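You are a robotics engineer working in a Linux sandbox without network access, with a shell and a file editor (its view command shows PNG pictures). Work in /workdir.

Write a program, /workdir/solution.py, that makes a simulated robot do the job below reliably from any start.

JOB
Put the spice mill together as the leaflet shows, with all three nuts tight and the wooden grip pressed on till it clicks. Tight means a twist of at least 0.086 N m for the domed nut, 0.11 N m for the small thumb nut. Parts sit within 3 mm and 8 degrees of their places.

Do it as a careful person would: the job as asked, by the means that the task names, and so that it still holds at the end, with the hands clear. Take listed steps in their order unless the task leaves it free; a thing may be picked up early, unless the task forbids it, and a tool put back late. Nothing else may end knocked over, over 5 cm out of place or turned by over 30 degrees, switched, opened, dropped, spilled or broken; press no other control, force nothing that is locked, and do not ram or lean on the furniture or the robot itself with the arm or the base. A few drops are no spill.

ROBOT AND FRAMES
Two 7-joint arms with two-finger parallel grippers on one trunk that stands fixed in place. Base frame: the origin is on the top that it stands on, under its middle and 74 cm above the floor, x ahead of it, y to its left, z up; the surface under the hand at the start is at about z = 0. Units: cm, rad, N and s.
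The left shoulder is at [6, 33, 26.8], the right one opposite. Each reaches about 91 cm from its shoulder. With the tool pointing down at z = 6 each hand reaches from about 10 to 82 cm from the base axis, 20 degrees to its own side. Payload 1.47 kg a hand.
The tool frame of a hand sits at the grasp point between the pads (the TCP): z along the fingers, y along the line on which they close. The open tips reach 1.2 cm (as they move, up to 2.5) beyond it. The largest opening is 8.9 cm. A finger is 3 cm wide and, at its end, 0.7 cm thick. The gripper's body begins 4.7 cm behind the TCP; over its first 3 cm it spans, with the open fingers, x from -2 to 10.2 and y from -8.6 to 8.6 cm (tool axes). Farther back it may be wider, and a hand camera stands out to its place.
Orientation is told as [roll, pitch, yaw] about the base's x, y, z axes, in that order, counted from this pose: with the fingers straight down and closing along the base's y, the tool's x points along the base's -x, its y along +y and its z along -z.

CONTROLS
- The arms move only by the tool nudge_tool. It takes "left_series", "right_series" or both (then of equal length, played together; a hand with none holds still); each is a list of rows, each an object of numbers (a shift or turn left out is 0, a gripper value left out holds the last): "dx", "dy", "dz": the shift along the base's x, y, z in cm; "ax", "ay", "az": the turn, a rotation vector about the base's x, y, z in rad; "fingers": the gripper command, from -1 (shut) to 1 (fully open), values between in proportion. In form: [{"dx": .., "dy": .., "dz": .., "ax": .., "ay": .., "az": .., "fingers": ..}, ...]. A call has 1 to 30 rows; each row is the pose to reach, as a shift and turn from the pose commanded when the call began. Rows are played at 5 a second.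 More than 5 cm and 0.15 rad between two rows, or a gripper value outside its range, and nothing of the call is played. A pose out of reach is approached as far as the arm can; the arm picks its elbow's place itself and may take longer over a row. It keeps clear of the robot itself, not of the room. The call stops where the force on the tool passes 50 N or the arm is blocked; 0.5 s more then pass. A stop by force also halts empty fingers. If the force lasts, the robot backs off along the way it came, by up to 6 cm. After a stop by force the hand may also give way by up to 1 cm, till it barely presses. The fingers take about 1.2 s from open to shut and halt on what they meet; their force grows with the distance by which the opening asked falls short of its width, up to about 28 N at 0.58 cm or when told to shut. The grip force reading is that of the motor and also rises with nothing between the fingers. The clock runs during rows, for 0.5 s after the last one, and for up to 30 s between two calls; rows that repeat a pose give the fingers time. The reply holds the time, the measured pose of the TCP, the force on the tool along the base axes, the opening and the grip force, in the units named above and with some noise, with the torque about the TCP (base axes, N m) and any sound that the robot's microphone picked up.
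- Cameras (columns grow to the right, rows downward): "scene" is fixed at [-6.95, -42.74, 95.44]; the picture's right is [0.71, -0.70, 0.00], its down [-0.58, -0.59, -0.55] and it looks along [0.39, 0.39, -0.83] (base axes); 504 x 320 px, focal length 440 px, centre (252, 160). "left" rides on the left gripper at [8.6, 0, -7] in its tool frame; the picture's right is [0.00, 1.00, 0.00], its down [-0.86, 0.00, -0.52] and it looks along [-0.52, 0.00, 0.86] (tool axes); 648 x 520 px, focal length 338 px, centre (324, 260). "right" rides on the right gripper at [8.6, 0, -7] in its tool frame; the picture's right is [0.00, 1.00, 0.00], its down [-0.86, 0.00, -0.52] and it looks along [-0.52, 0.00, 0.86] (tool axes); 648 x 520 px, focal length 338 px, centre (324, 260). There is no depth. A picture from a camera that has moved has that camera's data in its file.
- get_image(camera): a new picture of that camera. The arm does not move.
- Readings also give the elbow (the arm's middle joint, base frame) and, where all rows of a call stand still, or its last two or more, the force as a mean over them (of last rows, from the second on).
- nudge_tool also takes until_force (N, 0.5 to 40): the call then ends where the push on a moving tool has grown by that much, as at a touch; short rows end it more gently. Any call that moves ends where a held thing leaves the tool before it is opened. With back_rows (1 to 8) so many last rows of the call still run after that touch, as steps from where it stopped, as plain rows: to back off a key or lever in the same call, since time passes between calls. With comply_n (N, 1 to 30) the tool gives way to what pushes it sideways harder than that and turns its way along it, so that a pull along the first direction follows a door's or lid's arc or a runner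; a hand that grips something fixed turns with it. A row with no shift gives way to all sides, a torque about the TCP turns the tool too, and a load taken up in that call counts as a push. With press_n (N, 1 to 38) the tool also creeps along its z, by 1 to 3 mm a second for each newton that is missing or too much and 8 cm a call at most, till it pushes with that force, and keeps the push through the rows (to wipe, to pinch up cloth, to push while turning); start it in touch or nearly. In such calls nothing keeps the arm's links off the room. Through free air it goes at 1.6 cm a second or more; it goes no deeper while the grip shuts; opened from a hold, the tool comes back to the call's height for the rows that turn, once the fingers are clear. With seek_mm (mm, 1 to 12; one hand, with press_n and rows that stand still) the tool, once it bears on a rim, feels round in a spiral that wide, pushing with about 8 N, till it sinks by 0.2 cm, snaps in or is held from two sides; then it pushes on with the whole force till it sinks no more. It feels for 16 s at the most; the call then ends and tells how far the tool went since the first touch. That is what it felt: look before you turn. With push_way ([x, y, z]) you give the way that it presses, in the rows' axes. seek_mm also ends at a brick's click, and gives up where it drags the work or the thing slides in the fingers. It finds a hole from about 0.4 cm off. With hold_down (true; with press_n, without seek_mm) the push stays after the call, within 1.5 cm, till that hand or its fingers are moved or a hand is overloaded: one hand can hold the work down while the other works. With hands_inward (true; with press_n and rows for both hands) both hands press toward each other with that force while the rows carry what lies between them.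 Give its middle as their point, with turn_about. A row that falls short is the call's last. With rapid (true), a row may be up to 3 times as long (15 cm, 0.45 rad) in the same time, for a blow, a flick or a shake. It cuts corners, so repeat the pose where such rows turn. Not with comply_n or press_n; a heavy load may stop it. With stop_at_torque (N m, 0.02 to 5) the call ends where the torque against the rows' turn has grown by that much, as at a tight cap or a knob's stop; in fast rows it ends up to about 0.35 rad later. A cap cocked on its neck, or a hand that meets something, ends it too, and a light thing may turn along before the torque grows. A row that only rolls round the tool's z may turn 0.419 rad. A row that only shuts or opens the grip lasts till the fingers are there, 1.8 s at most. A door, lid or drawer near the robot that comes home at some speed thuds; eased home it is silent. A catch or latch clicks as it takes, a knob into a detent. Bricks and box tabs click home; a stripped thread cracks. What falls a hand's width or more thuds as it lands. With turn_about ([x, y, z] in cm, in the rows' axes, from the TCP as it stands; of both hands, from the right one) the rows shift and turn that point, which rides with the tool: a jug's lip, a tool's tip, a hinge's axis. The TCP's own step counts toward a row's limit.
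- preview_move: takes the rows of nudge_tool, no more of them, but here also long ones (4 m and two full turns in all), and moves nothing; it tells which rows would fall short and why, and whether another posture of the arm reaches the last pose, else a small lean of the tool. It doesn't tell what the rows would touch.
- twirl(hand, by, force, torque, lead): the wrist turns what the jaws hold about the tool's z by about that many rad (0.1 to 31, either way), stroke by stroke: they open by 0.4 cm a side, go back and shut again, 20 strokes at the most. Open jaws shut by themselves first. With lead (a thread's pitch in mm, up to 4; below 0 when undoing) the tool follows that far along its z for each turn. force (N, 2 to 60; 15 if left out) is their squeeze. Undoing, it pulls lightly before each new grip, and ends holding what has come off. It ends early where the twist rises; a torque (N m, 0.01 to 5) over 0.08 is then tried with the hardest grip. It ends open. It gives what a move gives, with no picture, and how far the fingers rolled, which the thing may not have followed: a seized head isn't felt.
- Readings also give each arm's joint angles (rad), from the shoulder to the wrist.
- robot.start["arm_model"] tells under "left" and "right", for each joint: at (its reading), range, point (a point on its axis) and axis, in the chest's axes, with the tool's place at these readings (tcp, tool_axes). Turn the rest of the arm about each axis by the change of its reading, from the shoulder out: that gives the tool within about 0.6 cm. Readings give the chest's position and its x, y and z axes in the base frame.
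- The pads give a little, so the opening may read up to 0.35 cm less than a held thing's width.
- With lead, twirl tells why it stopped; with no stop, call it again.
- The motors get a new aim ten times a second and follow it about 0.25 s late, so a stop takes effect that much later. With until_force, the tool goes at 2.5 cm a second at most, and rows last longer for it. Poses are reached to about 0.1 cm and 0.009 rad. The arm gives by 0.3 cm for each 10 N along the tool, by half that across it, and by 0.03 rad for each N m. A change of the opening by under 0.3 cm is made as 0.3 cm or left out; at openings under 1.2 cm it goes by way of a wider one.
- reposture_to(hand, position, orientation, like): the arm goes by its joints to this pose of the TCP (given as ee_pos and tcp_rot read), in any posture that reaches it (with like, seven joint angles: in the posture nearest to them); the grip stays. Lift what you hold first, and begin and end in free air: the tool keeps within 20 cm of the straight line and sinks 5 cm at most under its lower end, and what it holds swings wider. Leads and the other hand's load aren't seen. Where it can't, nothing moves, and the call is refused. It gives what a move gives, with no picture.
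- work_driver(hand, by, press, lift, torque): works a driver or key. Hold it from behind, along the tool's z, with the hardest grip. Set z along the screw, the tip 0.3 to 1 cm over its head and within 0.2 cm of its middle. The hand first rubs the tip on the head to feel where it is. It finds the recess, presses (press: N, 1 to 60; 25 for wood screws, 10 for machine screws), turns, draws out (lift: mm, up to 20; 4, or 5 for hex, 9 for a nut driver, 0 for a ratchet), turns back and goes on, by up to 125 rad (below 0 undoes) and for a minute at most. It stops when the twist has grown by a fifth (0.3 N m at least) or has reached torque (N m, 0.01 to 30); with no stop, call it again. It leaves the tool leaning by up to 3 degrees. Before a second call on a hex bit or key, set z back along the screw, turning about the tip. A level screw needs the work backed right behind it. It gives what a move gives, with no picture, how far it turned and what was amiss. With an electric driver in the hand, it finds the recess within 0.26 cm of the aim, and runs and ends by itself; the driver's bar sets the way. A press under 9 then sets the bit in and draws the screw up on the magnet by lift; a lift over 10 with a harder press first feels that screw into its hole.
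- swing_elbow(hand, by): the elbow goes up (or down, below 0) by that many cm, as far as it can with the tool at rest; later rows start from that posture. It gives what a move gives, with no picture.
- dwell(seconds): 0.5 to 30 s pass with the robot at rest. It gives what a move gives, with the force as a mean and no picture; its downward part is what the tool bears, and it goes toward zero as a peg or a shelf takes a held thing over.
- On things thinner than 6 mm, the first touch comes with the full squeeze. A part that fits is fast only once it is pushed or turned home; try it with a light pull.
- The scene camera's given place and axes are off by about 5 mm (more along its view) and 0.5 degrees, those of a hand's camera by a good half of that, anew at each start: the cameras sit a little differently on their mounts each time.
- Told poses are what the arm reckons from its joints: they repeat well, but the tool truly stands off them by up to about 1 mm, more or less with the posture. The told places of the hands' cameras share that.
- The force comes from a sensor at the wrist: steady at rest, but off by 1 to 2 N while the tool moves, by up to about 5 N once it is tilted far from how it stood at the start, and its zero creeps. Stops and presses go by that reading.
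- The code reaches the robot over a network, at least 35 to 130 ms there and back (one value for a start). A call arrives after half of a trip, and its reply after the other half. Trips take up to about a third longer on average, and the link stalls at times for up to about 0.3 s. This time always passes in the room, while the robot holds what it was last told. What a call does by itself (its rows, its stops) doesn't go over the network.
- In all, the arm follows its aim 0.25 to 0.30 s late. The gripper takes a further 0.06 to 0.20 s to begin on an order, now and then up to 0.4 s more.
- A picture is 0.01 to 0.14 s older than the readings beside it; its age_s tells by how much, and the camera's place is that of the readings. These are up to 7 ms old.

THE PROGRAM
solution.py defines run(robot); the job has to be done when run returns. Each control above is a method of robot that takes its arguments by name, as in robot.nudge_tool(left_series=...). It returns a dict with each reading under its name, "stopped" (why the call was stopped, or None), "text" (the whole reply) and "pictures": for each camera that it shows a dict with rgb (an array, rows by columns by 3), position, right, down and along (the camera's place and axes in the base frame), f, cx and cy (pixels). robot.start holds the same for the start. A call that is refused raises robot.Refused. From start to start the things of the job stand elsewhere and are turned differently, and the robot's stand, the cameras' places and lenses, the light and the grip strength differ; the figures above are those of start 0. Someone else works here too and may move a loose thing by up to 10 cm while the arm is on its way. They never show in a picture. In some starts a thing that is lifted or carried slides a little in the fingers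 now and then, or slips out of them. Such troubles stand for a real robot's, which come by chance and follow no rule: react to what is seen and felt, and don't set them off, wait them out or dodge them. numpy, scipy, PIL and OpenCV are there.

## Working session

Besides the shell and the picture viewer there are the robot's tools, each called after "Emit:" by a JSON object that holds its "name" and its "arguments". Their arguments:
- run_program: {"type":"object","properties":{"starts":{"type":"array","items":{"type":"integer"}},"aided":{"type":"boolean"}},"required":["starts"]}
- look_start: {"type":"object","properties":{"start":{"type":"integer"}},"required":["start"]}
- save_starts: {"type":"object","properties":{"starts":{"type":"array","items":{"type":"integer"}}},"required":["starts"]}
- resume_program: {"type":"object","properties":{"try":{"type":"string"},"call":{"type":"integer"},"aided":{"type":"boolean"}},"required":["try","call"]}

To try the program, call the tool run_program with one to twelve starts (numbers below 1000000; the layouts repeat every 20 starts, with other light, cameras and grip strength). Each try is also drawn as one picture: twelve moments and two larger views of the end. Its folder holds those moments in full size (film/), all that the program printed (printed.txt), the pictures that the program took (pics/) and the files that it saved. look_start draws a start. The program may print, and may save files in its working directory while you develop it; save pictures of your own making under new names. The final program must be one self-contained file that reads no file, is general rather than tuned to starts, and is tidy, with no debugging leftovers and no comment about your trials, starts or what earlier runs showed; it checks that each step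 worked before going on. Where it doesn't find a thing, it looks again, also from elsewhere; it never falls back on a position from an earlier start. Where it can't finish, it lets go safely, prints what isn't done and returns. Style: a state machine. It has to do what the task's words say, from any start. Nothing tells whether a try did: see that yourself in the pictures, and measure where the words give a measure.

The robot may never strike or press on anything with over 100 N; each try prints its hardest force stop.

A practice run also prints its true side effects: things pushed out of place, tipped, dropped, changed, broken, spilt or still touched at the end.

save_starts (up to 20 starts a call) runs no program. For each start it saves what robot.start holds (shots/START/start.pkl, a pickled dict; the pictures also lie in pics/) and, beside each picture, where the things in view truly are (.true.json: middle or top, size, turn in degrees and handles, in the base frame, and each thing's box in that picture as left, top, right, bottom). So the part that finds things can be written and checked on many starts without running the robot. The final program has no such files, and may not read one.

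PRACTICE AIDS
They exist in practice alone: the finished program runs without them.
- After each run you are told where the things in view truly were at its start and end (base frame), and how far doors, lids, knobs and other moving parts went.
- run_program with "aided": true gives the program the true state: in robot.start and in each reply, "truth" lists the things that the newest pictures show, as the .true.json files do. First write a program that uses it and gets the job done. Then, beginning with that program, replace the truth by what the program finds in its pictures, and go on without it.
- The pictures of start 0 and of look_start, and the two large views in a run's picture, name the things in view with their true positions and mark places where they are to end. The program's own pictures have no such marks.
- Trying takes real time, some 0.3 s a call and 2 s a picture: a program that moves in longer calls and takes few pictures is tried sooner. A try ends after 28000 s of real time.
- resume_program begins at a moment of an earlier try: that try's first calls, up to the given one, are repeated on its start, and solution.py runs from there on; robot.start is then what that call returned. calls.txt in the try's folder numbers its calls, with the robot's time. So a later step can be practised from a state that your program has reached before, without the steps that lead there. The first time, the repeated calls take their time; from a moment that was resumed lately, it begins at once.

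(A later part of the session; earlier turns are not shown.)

View /workdir/runs/041_start167/film.png

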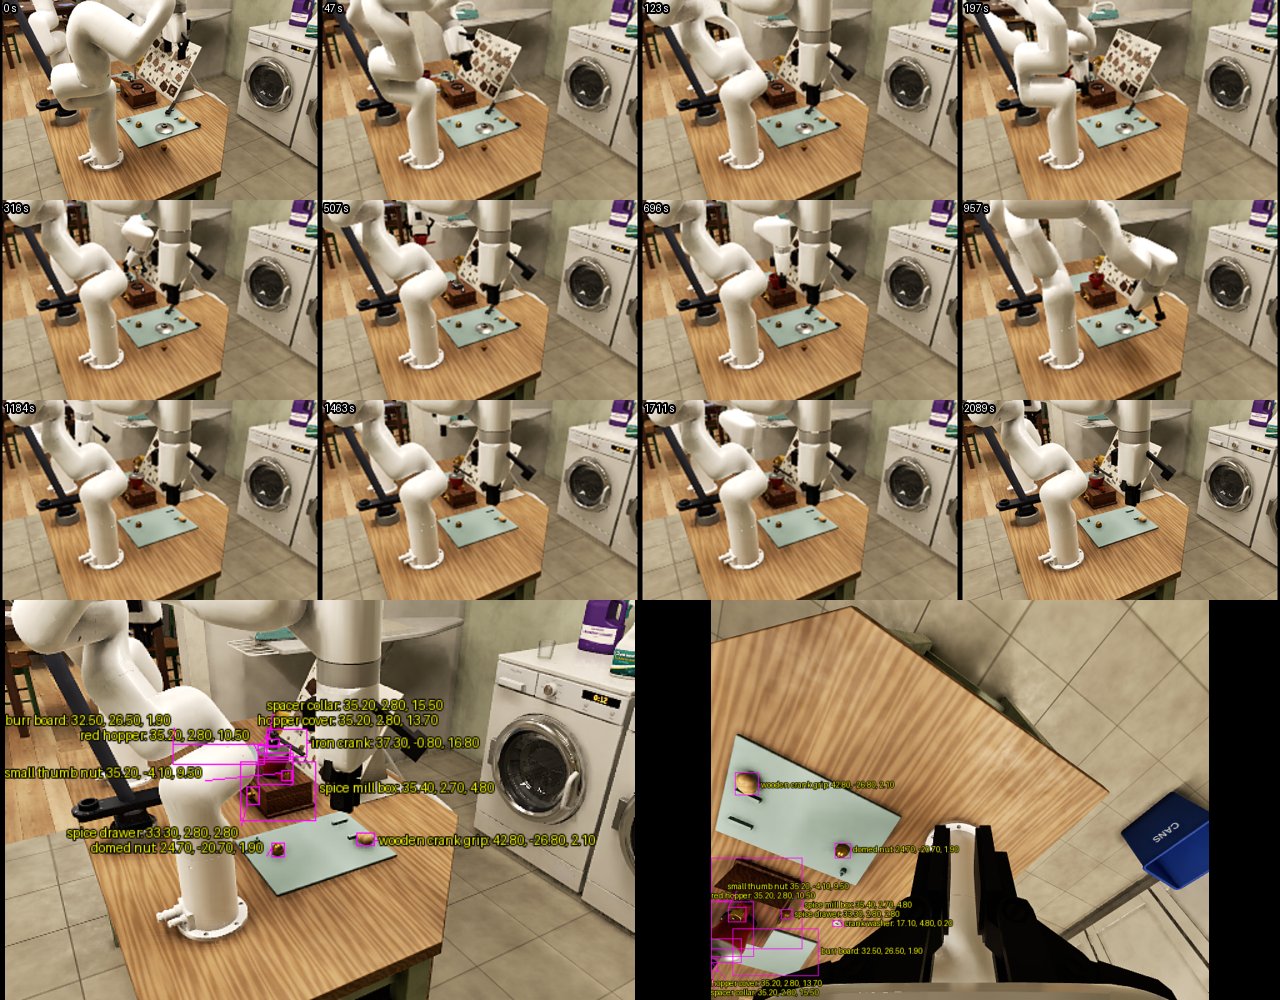

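```bash
cd /workdir; cmp solution.py old/solution041.py && echo same; wc -l solution.py src/*.py; ls runs | tail -20; cat runs/041_start167/printed.txt | head -60
```

```text
same
  2416 solution.py
   275 src/10_shapes.py
    75 src/20_parts.py
   181 src/30_vision.py
   155 src/40_body.py
   184 src/50_search.py
   274 src/60_bench.py
   296 src/70_hands.py
   345 src/80_plans.py
   631 src/90_job.py
   141 src/debug.py
    72 src/flip.py
    17 src/gather.py
    19 src/mid.py
  5081 total
038_start158
038_start159
038_start160
038_start161
038_start162
038_start166
039_start3
040_start157
041_start163
041_start164
041_start165
041_start167
041_start168
041_start169
041_start170
041_start171
041_start175
041_start177
041_start180
041_start181
INSERT: the washer does not go in
INSERT: the washer does not go in
GRASP: the fingers did not close on the washer
GRASP: the fingers did not close on the washer
GRASP: the fingers did not close on the washer
GRASP: the fingers did not close on the washer
GRASP: the fingers did not close on the washer
GRASP: the fingers did not close on the washer
GRASP: the fingers did not close on the washer
GRASP: the fingers did not close on the washer
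GRASP: the fingers did not close on the washer
GRASP: the fingers did not close on the washer
GRASP: the fingers did not close on the washer
GRASP: the fingers did not close on the washer
GRASP: the fingers did not close on the washer
GRASP: the fingers did not close on the washer
GRASP: the fingers did not close on the washer
GRASP: the fingers did not close on the washer
GRASP: the fingers did not close on the washer
GRASP: the fingers did not close on the washer
GRASP: the fingers did not close on the washer
Not done: washer, domed nut, grip.
```

```bash
cd /workdir; cat src/90_job.py
```

```text
# ---------------------------------------------------------------- the job

class State(Enum):
    SURVEY = auto()
    SQUARE_BOX = auto()
    NEXT_PART = auto()
    FIND = auto()
    SEARCH = auto()
    CHOOSE = auto()
    GRASP = auto()
    SET_DOWN = auto()
    CARRY = auto()
    GAUGE = auto()
    LINE_UP = auto()
    SLIDE_IN = auto()
    PUSH_HOME = auto()
    INSERT = auto()
    START_THREAD = auto()
    SCREW = auto()
    PRESS_ON = auto()
    RELEASE = auto()
    CHECK = auto()
    RECOVER = auto()
    FINISH = auto()


# How often a state may be entered for one part.
LIMITS = {State.SURVEY: 3, State.SQUARE_BOX: 6, State.FIND: 24, State.SEARCH: 10, State.CARRY: 14, State.LINE_UP: 24,
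          State.PUSH_HOME: 6, State.SCREW: 6, State.PRESS_ON: 4, State.RECOVER: 20}

# The left hand's places, yaws and leans for an overview of the table; the right hand's are their mirror images.
OVERVIEW = [((34, 3, 26), 0.1, 0.15), ((42, 37, 26), 1.3, 0.45), ((23, 56, 28), 1.9, 0.55),
            ((20, 16, 29), 1.5, 0.2), ((25, 24, 28), 3.1, 0.3), ((31, 17, 26), 4.5, 0.6)]


class Job:
    def __init__(self, robot):
        self.bench = Bench()
        self.rig, self.things = Rig(robot, self.bench), self.bench.things
        self.left, self.right = self.rig.hands
        self.step, self.plan, self.stage, self.views = None, None, 0, []
        self.visits, self.failed, self.last_place, self.searches = Counter(), [], None, 0
        self.threaded, self.felt_in, self.doubts, self.resume = False, False, 0, State.SURVEY

    @property
    def hand(self):
        return self.plan.hand

    @property
    def part(self):
        return self.things[self.step.name]

    def run(self, state=State.SURVEY):
        while state is not State.FINISH:
            self.visits[state] += 1
            if self.visits[state] > LIMITS.get(state, np.inf) or self.rig.calls > MOST_CALLS:
                break
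            try:
                state = getattr(self, state.name.lower())()
            except Trouble as trouble:
                print(f"{state.name}: {trouble}")
                state = State.RECOVER
        self.finish()

    # ------------------------------------------------------------ looking

    def look(self, marks, shape, count, spans, slants, views=()):
        """Adds pictures of some points from new sides, taken by the nearer hand if it can."""
        views, target = list(views), marks.mean(0)
        near = min(self.rig.hands, key=lambda hand: abs(hand.home[0][1] - target[1]) + 22 * hand.parked)
        for _ in range(count):
            for hand in (near, near.other):
                hand.other.park()
                pose = hand.vantage(marks, shape, [view.eye for view in views], spans, slants)
                if pose:
                    views.append(hand.picture_from(*pose))
                    break
        if not views:
            raise Trouble("no place to look from")
        return views

    def overview(self, shift):
        views = []
        for hand in self.rig.hands:
            hand.other.park()
            own = []
            for (x, y, z), yaw, lean in OVERVIEW:
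                p, R = np.array([x + shift, hand.sign * y, z + abs(shift)], float), tool_axes(hand.sign * yaw, lean)
                q = hand.reach(p, R, self.bench.ground(), hand.other.blocks())
                if q is not None:
                    own.append(hand.picture_from(p, R, q))
            hand.sight_in(own)
            views += own
        return views

    def survey(self):
        self.things.clear()
        views = self.overview(3 * (self.visits[State.SURVEY] - 1))
        if not self.bench.find_fixtures(views):
            return State.SURVEY
        self.bench.find_parts(Relief(views, *TABLE, 0.25))
        self.bench.measure_all(views)
        for view in views:
            (self.left if view.side == "left" else self.right).mount = view.mount
        self.resume = State.SQUARE_BOX
        return State.SQUARE_BOX

    def find(self):
        self.resume, self.threaded = State.FIND, False
        if self.step.name not in self.things:
            return State.SEARCH
        self.last_place, self.views = self.part.middle, []
        for count in (2, 1):
            span = 19 + self.part.shape.radius
            self.views = self.look(self.part.dots(30), self.part.shape, count, (span, span + 5), (0.7, 0.5, 0.9), self.views)
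            if not self.bench.locate(self.step.name, self.views):
                return State.SEARCH
            if tilt(self.part.R) < 0.03:
                break
        self.searches = 0
        return State.CHOOSE

    def search(self):
        """Looks around the place where the part was last seen; the next time all over the table, and then at all loose parts anew."""
        name, level = self.step.name, self.searches % 3
        self.things.pop(name, None)
        self.bench.leniency, self.bench.astray = 1 + 0.5 * self.searches, KIND[name]
        self.resume, self.searches = State.FIND, self.searches + 1
        if self.last_place is not None and level == 0:
            middle = self.last_place * [1, 1, 0]
            marks = middle + [(x, y, 1.5) for x, y in product((-9, -3, 3, 9), repeat=2)]
            views = self.look(marks, None, 4, (34, 39), (0.3, 0.45))
            self.bench.find_parts(Relief(views, middle[:2] - 24, middle[:2] + 24, 0.2))
        else:
            views, across = [], 3 * (self.searches % 4 % 3)
            for board, corner in product(self.bench.boards, [(9, 8), (9, -8), (-11, -9), (-11, 9)]):
                marks = board.t + [(corner[0] + x, corner[1] + y, 1.5) for x, y in product((-4, 4), repeat=2)]
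                views = self.look(marks, None, 1, (31 + across, 38), (0.3, 0.45), views)
            if level < 2:
                self.bench.find_parts(Relief(views, *TABLE, 0.25))
            if name not in self.things:
                self.bench.mistaken.clear()
                self.bench.find_parts_anew(Relief(views + self.overview(across - 3), *TABLE, 0.25))
        return State.CHECK if self.felt_in and name not in self.things else State.FIND

    # ------------------------------------------------------------ taking a part

    def square_box(self):
        """The drawer goes in from the front, so a box that faces away is turned by its seat ring."""
        box = self.bench.box
        angle = np.clip(-heading(box.R), -1.7, 1.7)
        if abs(angle) < 0.35:
            return State.NEXT_PART
        p = box.t + UP * (BOX_TOP + 0.15 + tip_reach(6.4))
        hand, R, q = self.rig.handiest(p, circle(12), -1.15 * angle)
        hand.other.park()
        hand.travel(p + 6 * UP, R, q)
        hand.grip(7.8)
        if self.bench.follow_box([hand.picture()]) > 1:
            return State.SQUARE_BOX
        if hand.feel(p, 5, 0.3) > 0.3:
            raise Trouble("the fingers did not get round the seat ring")
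        hand.grip(SHUT)
        shift = [0, np.clip(self.bench.middle[1] - box.t[1], -3, 3), 0]
        hand.move(hand.p + shift + 0.1 * UP, step=0.5)
        hand.move(hand.p, about_z(1.1 * angle) @ R)
        hand.grip(7.8)
        hand.move(hand.p + 8 * UP)
        self.bench.move_box(box.moved(shift, about_z(angle)))
        self.bench.follow_box(self.look(self.bench.box.dots(30), box.shape, 2, (32, 37), (0.5, 0.3)))
        return State.SQUARE_BOX

    def next_part(self):
        remaining = [step for step in STEPS if step.name not in self.bench.fitted]
        if not remaining:
            return State.FINISH
        self.step, self.plan, self.felt_in = remaining[0], None, False
        self.bench.leniency, self.bench.astray = 1.0, None
        self.visits, self.failed, self.last_place, self.searches = Counter(), [], None, 0
        return State.FIND

    def choose(self):
        plan = Planner(self.rig, self.step, self.failed).plan()
        if plan:
            self.plan = plan
            return State.GRASP
        print(f"No way to grasp the {self.step.name} as it was seen.")
        if self.visits[State.CHOOSE] % 2:
            return State.FIND
        self.bench.mistaken.append(self.part)
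        self.searches = 1
        return State.SEARCH

    def grasp(self):
        plan, hand, name, width = self.plan, self.hand, self.step.name, self.plan.pinch.band.width
        p, R = plan.pinch.pose(plan.spin, self.part)
        seen_twice = any(distance(place, self.part.middle) < 0.4 for place, *_ in self.failed)
        self.failed.append((self.part.middle, R, hand))
        above = way_out(R) * (self.part.skin[:, 2].max() - (p + tip_reach(width) * R[:, 2])[2] + 3.5)
        hand.other.park()
        hand.travel(p + above, R, plan.q)
        hand.grip(plan.opening)
        if not self.bench.confirm(name, hand.picture(), self.views) and not seen_twice:
            return State.FIND
        p, R = plan.pinch.pose(plan.spin, self.part)
        hand.move(p + above, R, 1.0)
        if hand.feel(p, 4, 0.25) > 0.25:
            raise Trouble(f"the fingers met something beside the {name}")
        hand.grip(SHUT)
        if not -plan.pinch.band.play < hand.width - width < 0.3:
            raise Trouble(f"the fingers did not close on the {name}")
        plan.origin, centred = Goal(0, self.part, plan.q), hand.p + hand.R[:, 1] * ((p - hand.p) @ hand.R[:, 1])
        hand.load, self.felt_in = Load(name, min(width, hand.width), *[self.part.within(R, centred)] * 2), False
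        if hand.feel(hand.p + 3.5 * UP, 12, 0.35) > 0.5:
            hand.feel(p, 2, 0.2)
            hand.let_go(plan.opening)
            raise Trouble(f"the {name} did not come up")
        return State.CARRY if plan.to_seat else State.SET_DOWN

    def set_down(self):
        hand, goal = self.hand, self.plan.goal
        p, R = hand.pose_for(goal.thing)
        self.resume = State.FIND
        hand.other.park()
        hand.travel(p + 5 * UP, R, goal.q)
        if not 0.05 < hand.feel(p + UP * (goal.drop - 1.2), 2.5, 0.2) < 2.3 + 0.4 * self.plan.troubles:
            self.failed.append((goal.thing.middle, R, hand))
            raise Trouble(f"the {self.step.name} cannot be put down there")
        hand.let_go(min(hand.width + 1.2, WIDEST))
        hand.move(hand.p + 5 * way_out(hand.R))
        self.things[self.step.name] = goal.thing
        return State.FIND

    # ------------------------------------------------------------ putting it in

    def target(self, height=0.0, aside=(0, 0, 0)):
        """Where the part is wanted, at some height over its seat."""
        step, base = self.step, self.things[self.step.base]
        thing = Thing(SHAPES[KIND[step.name]], self.plan.goal.thing.R, np.add(step.seat, aside)).placed(base.R, base.t).moved(height * UP)
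        if step.base == "box" and thing.t[2] > 12:
            spindle = self.things["spindle"]
            thing.t[:2] = spindle.at([0, 0, min(thing.middle[2], SPINDLE_TOP) - spindle.t[2]])[:2]
            if step.name == "crank":
                thing.R = about_z(wrap(heading(spindle.R) - heading(thing.R), QUARTER)) @ thing.R
        return thing

    def staged(self):
        return self.target(self.step.stages[self.stage], DRAWER_OUT * (self.step.name == "drawer"))

    def bring_helper(self, marks, poses=()):
        """Takes the other hand to a new side from which it sees these points, clear of the working arm in the given poses."""
        hand, helper = self.hand, self.hand.other
        postures = [q for q in (hand.chain.inverse(p, R, hand.q, 0) for p, R in poses) if q is not None]
        p, R = poses[0] if poses else (hand.p, hand.R)
        helper.grip(SHUT)
        for _ in range(3):
            eyes = [p + R @ CAMERA_AT, *self.plan.eyes[-2:] * bool(poses)]
            pose = helper.vantage(marks, self.part.shape, eyes, (23, 27, 32), (1.05, 0.85, 1.25), postures)
            if not pose:
                return
            with suppress(Shortfall):
                helper.travel(*pose)
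                self.plan.eyes += (helper.p + helper.R @ CAMERA_AT,)
                return

    def both_views(self):
        return [hand.picture() for hand in self.rig.hands if not hand.parked]

    def carry(self):
        hand, step, self.stage, self.resume = self.hand, self.step, 0, State.FIND
        hand.other.park()
        staged = self.staged()
        p, R = hand.pose_for(staged)
        top = max(self.things[name].skin[:, 2].max() for name in ("box", *self.bench.fitted))
        hand.travel(p + UP * max(3, top + 2 - staged.t[2]), R, self.plan.goal.q)
        hand.tare()
        seat, _ = hand.pose_for(self.target(0, DRAWER_LET_GO * (step.name == "drawer")))
        carried, self.things[step.name] = self.part, staged
        lower = staged.dots(60)
        lower = lower[lower[:, 2] < staged.t[2] + 2.5]
        marks = np.r_[lower, np.linspace(staged.t - 0.7 * UP, staged.t - 2 * UP, len(lower))] if step.name != "drawer" else lower
        self.bring_helper(marks, [(p, R), (seat, R), (seat + 5.5 * UP, R)])
        self.things[step.name] = carried
        views = self.both_views()
        if self.bench.follow_box(views) > 1.5:
            return State.CARRY
        self.measure(views)
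        return State.GAUGE if step.name == "spindle" else State.LINE_UP

    def gauge(self):
        """Touches the box's top with the spindle's foot, to learn whether it has slid in the fingers."""
        hand = self.hand
        p, R = hand.pose_for(self.target(BOX_TOP - SPINDLE_FOOT, (-1.1, 1.1, 0)))
        hand.move(np.array([*p[:2], hand.p[2]]), R, 1.0)
        sag = hand.feel(p - 1.4 * UP, 2.5, 0.12) - 1.4
        if sag < -1.3:
            raise Trouble("the spindle did not touch the box")
        if abs(sag) > 0.2:
            hand.load.thing = hand.load.anchor = self.part.moved(-sag * UP).within(hand.R, hand.p)
        hand.move(hand.p + 2 * UP)
        return State.LINE_UP

    def measure(self, views):
        """Measures the held part together with the mill, so that the cameras' errors cancel.

        The part counts as sitting the way it was grasped, unless the pictures clearly show that it has slid or pivoted."""
        hand, load, kind = self.hand, self.hand.load, KIND[self.step.name]
        grasped = load.anchor.placed(hand.R, hand.p)
        firm, loose = (grip_tie(hand.R[:, 1], grasped.R[:, 2], kind in ("hopper", "ring", "spindle"), free) for free in (False, True))

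        def fit(starts, tie):
            return max((refine(start, views, (3, 3, 2, 1.5), tie) for start in starts),
                       key=lambda thing: support(thing, views)[0] - 0.1 * distance(thing.middle, grasped.middle))

        def pivoted(thing):
            return fit([thing.moved(R=turn(angle * hand.R[:, 1])) for angle in (0, *both(0.15), *both(0.3))], loose)

        slides = product((-0.6, -0.3, 0, 0.3, 0.6), [0], (-0.4, 0, 0.3, 0.6, 0.9))
        still, slid = fit([grasped], firm), fit([self.part, *(grasped.moved(hand.R @ slide) for slide in slides)], firm)
        for_slide = 0.1 if sum(support(slid, [view])[0] > 0 for view in views) > 1 else 0.2
        for_pivot = 0.15 if self.step.sweep else 0.05
< truncated lines 322-326 >
...)[0] > support(still, views)[0] + 0.22:
            load.anchor = load.thing
        if self.step.name == "crank":
            self.things["spindle"] = keyed("spindle", self.things["spindle"], views)
        hand.read()

    def line_up(self):
        hand = self.hand
        p, R = hand.pose_for(self.staged())
        hand.move(np.array([*p[:2], hand.p[2]]), R, 1.0)
        if hand.feel(p, 3, 0.4) > 0.3:
            raise Trouble(f"the {self.step.name} touched too early")
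        for _ in range(3):
            views = self.both_views()
            if self.plan.misses:
                self.bench.follow_box(views)
            self.measure(views)
            staged = self.staged()
            miss = distance(self.part.t, staged.t) + 3 * angle_between(self.part.R, staged.R)
            hand.move(*hand.pose_for(staged), 1.0)
            if miss < 0.25:
                break
        return State.SLIDE_IN if self.step.name == "drawer" else State.INSERT

    def slide_in(self):
        """Sets the drawer against the box over its opening, and wipes it down from side to side until it goes in."""
        hand, out, (way, side, _) = self.hand, self.hand.p, self.bench.box.R.T

        def still_to(place):
            return (hand.pose_for(self.target(0, place))[0] - hand.p) @ way

        entered, top = hand.pose_for(self.target(0, DRAWER_ENTERED))[0], 0.4 + 0.45 * (self.plan.misses % 2)
        hand.move(np.array([*out[:2], entered[2] + top]))
        hand.feel(entered + top * UP, 3, 0.15)
        for level in np.arange(top - 0.2, -0.45, -0.2):
            before = still_to(DRAWER_ENTERED)
            if before < 0.5 or hand.force[2] > 2.5:
                break
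            hand.press([(entered - before * way + level * UP + 0.3 * np.sin(a) * side, hand.R) for a in (*circle(8), 0)], 2, way)
            if still_to(DRAWER_ENTERED) < before - 0.1:
                hand.feel(hand.p + 1.2 * way, 3, 0.15)
        for _ in range(9):
            leg = min(still_to(DRAWER_LET_GO), 1.3)
            if still_to(DRAWER_ENTERED) < 0.5 and leg > 0.3 and hand.feel(hand.p + leg * way + hand.give(way, 8), 5, 0.2) > 0.3:
                ease = np.clip(entered[2] + 0.1 - hand.p[2], -0.2, 0.2)  # it binds: the hand is too high or too low
                hand.play([(hand.p + s * ease * UP, hand.R) for s in (0.5, 1, 1)], until_force=4)
        self.bench.follow_box(self.both_views())
        if still_to(DRAWER_LET_GO) > 1.8:
            hand.feel(hand.p + max(entered[2] - hand.p[2], 0.1) * UP, 4)
            hand.feel(hand.p - way * ((hand.p - out) @ way), 10, 0.3)
            return self.missed()
        self.resume = State.PUSH_HOME
        hand.let_go(hand.width + 1.2)
        hand.move(hand.p + 4 * UP)
        return State.PUSH_HOME

    def push_home(self):
        """Pushes the drawer in by its knob; where the fingers come to a stop tells whether it is home."""
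        hand, seat = self.hand, self.target()
        knob = np.array([-7.0, 0, 1.0 + tip_reach(0)])
        before = self.part.at(knob - [0.9, 0, 0])
        hand.move(np.array([*before[:2], hand.p[2]]), seat.R @ tool_axes(self.plan.spin))
        hand.grip(SHUT)
        hand.feel(before, 3, 0.3)
        hand.feel(seat.at(knob + [0.7, 0, 0]), 2 + 2 * self.visits[State.PUSH_HOME], 0.15)
        stop = hand.p
        hand.move(hand.p - seat.R[:, 0])
        hand.move(hand.p + 11 * UP)
        self.bench.follow_box(self.both_views())
        seat = self.target()
        short = knob[0] - seat.own(stop)[0]
        self.things["drawer"] = seat.moved(-max(short, 0) * seat.R[:, 0])
        if short < -0.45:
            self.last_place = seat.at(DRAWER_OUT)
            return State.SEARCH
        return State.PUSH_HOME if short > 0.22 else self.done()

    def stir(self, radius, angle):
        """Moves the part about under a light push, so that it finds its hole."""
        hand, part = self.hand, self.part
        hand.press([hand.pose_for(Thing(part.shape, about_z(angle * np.sin(a)) @ part.R,
                                        part.t + radius * np.array([np.cos(2 * a), np.sin(2 * a), 0]) * (a > 0)))
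                    for a in (*circle(14)[1:], 0)], 3)

    def insert(self):
        hand, step, self.resume, self.doubts, self.rig.heard = self.hand, self.step, State.CHECK, 0, ""
        last = self.stage + 1 == len(step.stages)
        height = (self.plan.goal.drop or -0.15) if last else step.stages[self.stage + 1]
        p, start = hand.pose_for(self.target(height))[0], hand.p
        for k, radius in enumerate((0.1, 0.2, 0.3, 0.4, 0) if self.plan.misses % 2 else (0.07, 0.14, 0.22, 0.1, 0)):
            allowed = step.slack if k > (2 if step.sweep else 0) else 0.2 + step.proud
            if hand.p[2] - p[2] < 0.05 or hand.feel(p) + min(height, 0) < allowed:
                if not last:
                    self.stage += 1
                    return State.LINE_UP
                return State.START_THREAD if step.sweep else State.RELEASE
            if radius:
                self.stir(radius, step.wiggle * (k + 1) / 4)
                p[:2] = hand.p[:2]
        hand.move(np.array([*hand.p[:2], start[2]]), step=1.0)
        return self.missed()

    def missed(self):
        """The part is lined up anew; every second time it is brought anew."""
        self.plan.misses += 1
        if self.plan.misses % 2 == 0:
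            raise Trouble(f"the {self.step.name} does not go in")
        return State.LINE_UP

    def release(self):
        hand = self.hand
        if self.step.name == "crank":
            hand.move(*hand.pose_for(Thing(self.part.shape, self.bench.box.R @ self.plan.goal.thing.R, self.part.t)))
        if self.step.name == "hopper":  # its bearing then holds the spindle upright against the crank's weight
            hand.move(hand.p + 0.2 * self.bench.box.R[:, 1])
        hand.let_go(min(hand.width + 0.8, WIDEST))
        self.felt_in = True
        hand.feel(hand.p + 2.5 * UP, 5, 0.4)
        hand.grip(min(hand.width + 2, WIDEST))
        hand.move(hand.p + 3 * UP)
        return State.CHECK

    # ------------------------------------------------------------ nuts and grip

    def cage_crank(self):
        """The other hand's fingers stand on both sides of the crank, so that it cannot swing."""
        helper, crank, box = self.hand.other, self.things["crank"], self.bench.box

        def pose(way):
            R = tool_axes(way + np.pi, -1.0)
            return box.t + about_z(way) @ [8.3, 0, 15.3] - tip_reach(2.2) * R[:, 2], R

        p, R = pose(heading(crank.R))
        q = helper.reach(p - 11 * R[:, 2], R, self.bench.ground(), self.hand.blocks())
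        if q is None:
            raise Trouble("no way to hold the crank")
        helper.travel(p - 11 * R[:, 2], R, q)
        helper.grip(6)
        if helper.feel(p, 4, 0.4) > 0.5:
            raise Trouble("the fingers did not get round the crank")
        helper.grip(2.2)
        helper.move(*pose(heading(box.R) - QUARTER + 0.06), 0.5)

    def uncage_crank(self):
        helper = self.hand.other
        helper.grip(5)
        helper.move(helper.p - 11 * helper.R[:, 2])
        self.things["crank"] = Thing(SHAPES["crank"], self.bench.box.R @ about_z(-QUARTER), self.things["crank"].t)

    def start_thread(self):
        """Turns the nut under a light push, then tries with a light pull whether it has found its thread."""
        hand, step = self.hand, self.step
        hand.other.park()
        for _ in range(3):
            nut, angles = self.part, np.linspace(0, step.sweep / 3, 7)[1:]
            hand.press([hand.pose_for(Thing(nut.shape, about_z(-a) @ nut.R, nut.t + hand.give())) for a in angles], 4)
        nut, pulls = self.part, []
        for _ in range(6):
            hand.play([(hand.p + 0.15 * UP, hand.R)] * 3)
            pulls.append(-hand.force[2])
            if pulls[-1] > 2.6 or len(pulls) > 1 and min(pulls[-2:]) > 1.3:
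                hand.load, self.threaded, self.things[step.name] = None, True, nut
                return State.SCREW
        hand.move(hand.p + 0.6 * UP)
        raise Trouble(f"the {step.name} did not find its thread")

    def screw(self):
        hand, step, nut, opening = self.hand, self.step, self.part, self.plan.pinch.band.width + 0.7
        first = heading(self.bench.box.R @ self.plan.goal.thing.R) + self.plan.spin
        centre = self.plan.pinch.pose(0, Thing(nut.shape, np.eye(3), nut.t))[0]
        lowest = centre[2] - (nut.t[2] - step.seat[2])
        if distance(hand.p, centre) > 1:
            R = tool_axes(first - step.sweep / 2)
            hand.travel(centre + 5 * UP, R, self.plan.goal.q)
            hand.grip(opening + 0.8)
            hand.tare()
            if hand.feel(centre, 4, 0.25) > 0.3:
                raise Trouble(f"the fingers did not get round the {step.name}")
        hand.grip(opening)
        hand.move(centre)
        if step.name == "domed nut":
            self.cage_crank()
        margins, self.felt_in = iter((0.06, 0.05, 0.04, 0.03)), False
        for _ in range(34):
            if hand.stroke(first, step.sweep, opening, PITCH * (hand.p[2] > lowest)):
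                self.felt_in = self.tighten(first - step.sweep, step.torque + next(margins, 0.025))
                if self.felt_in:
                    break
        hand.grip(opening + 0.2)
        hand.move(hand.p + 5 * UP)
        if step.name == "domed nut":
            self.uncage_crank()
        self.things[step.name] = self.target()
        return State.CHECK

    def tighten(self, last, torque):
        """Turns on in small steps, as far as the stroke allows, until the wrist feels this twist."""
        hand = self.hand
        for k in range(8):
            if k > 1 and hand.torque[2] < 0.04 or wrap(heading(hand.R @ DOWN) - last) < -0.1:
                break
            hand.play([(hand.p, about_z(-a) @ hand.R) for a in (0.03, 0.06, 0.06, 0.06)])
            if hand.torque[2] > torque:
                return True
        return False

    def press_on(self):
        """Presses the grip down, at first with its dome between the fingertips, so that the crank cannot swing away."""
        gap = 1.0 if self.visits[State.PRESS_ON] == 1 else SHUT
        p = self.part.at([0, 0, 3.4]) + tip_reach(gap) * UP
        hand, R, q = self.rig.handiest(p, np.add(heading(self.things["crank"].R), ACROSS))
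        self.plan.hand = hand
        hand.other.park()
        hand.travel(p + 4 * UP, R, q)
        hand.grip(gap)
        if hand.feel(p - 0.7 * UP, 3, 0.2) < 0.05:
            raise Trouble("the fingers did not meet the grip")
        for force in (14, 22, 28, 34, 40):
            hand.feel(hand.p - (0.4 + 0.04 * force) * UP, force, 0.1)
            if hand.width > gap + 0.5:  # the dome has wedged the fingers apart
                hand.grip(4.5)
            if self.clicked or hand.width > 4 or hand.p[2] < p[2] - 1.3:
                break
        hand.move(hand.p + 5 * UP)
        return State.CHECK

    @property
    def clicked(self):
        return "snap" in self.rig.heard or "click" in self.rig.heard

    # ------------------------------------------------------------ checking and ending

    def check(self):
        step, kind = self.step, KIND[self.step.name]
        if not self.doubts and (self.hand.other.parked or step.sweep):
            self.bring_helper(self.target().dots(40))
        views = self.look(self.target().dots(30), SHAPES[kind], 2, (22, 27), (0.55, 0.75)) if self.doubts else self.both_views()
        self.views = views
        self.bench.follow_box(views)
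        self.bench.measure_mill(views)
        seat = self.target()
        if step.name == "crank":
            seat.R = self.bench.box.R @ self.plan.goal.thing.R
        seated = self.bench.swung(seat, views) if step.name == "crank" else refine(seat, views, (3, 2, 1.5), STANDING)
        tie = FREE if step.name == "crank" else STANDING
        raised = best_of([refine(seat.moved(s * UP), views, (3, 2, 1.5), tie) for s in (0.5, 0.9, 1.3, 1.8, 2.4, 3)], views)
        self.hand.other.park()
        most = 0.9 if step.name == "grip" else 0.45
        if raised.t[2] > seat.t[2] + most and support(raised, views)[0] > max(support(seated, views)[0] + 0.08, 0.45):
            self.things[step.name], self.resume = raised, State.CHECK if self.threaded else State.FIND
            return State.SCREW if self.threaded else State.CHOOSE
        if support(seated, views)[0] < 0.35 and not (self.felt_in and self.doubts > 1) or step.sweep and not self.threaded:
            self.last_place, self.doubts = seat.middle, self.doubts + 1
            return State.CHECK if self.doubts == 1 else State.SEARCH
        self.things[step.name] = seated if kind in ("spindle", "crank", "grip") else seat
        if step.sweep and not self.felt_in:
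            return State.SCREW
        return State.PRESS_ON if step.name == "grip" and not self.clicked else self.done()

    def done(self):
        self.bench.fitted.append(self.step.name)
        return State.NEXT_PART

    def replan(self, to_seat):
        """Looks for another way for the held part: to its seat, or else to the table, or else back to where it was taken."""
        plan, planner = self.plan, Planner(self.rig, self.step, self.failed)
        grasp = plan.hand, plan.pinch, plan.spin
        seat = to_seat and planner.seat_goal(*grasp)
        ways = (UPRIGHT, LYING, ANYHOW) if KIND[self.step.name] in ROUND else (UPRIGHT, ANYHOW)
        spots = (planner.table_goal(*grasp, tips) for tips in ways if plan.troubles < 5 and isinstance(plan.pinch, Pinch))
        plan.goal, plan.to_seat = seat or next(filter(None, spots), plan.origin), bool(seat)

    def recover(self):
        if self.plan and self.hand.load:
            self.plan.troubles += 1
            self.replan(self.plan.to_seat and self.plan.troubles < 2)
            return State.CARRY if self.plan.to_seat else State.SET_DOWN
        self.bench.astray = self.step and KIND[self.step.name]
        for hand in self.rig.hands:
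            with suppress(Shortfall):
                if hand.p[2] < 28:
                    hand.grip(min(hand.width + 0.8, WIDEST))
                    hand.feel(hand.p + 5 * way_out(hand.R), 8, 0.5)
        if self.resume is State.CHECK:
            self.hand.other.park()
        return self.resume

    def finish(self):
        if self.plan and self.hand.load:
            with suppress(Trouble):
                self.replan(False)
                self.set_down()
        for hand in self.rig.hands:
            if hand.load:
                with suppress(Trouble):
                    hand.feel(hand.p * [1, 1, 0], 3, 0.3)
            with suppress(Trouble):
                if hand.p[2] < 28:
                    hand.let_go(min(hand.width + 1.2, WIDEST))
                hand.park()
        undone = [step.name for step in STEPS if step.name not in self.bench.fitted]
        print(f"Not done: {', '.join(undone)}." if undone else "The spice mill is put together.")


def run(robot):
    Job(robot).run()
```

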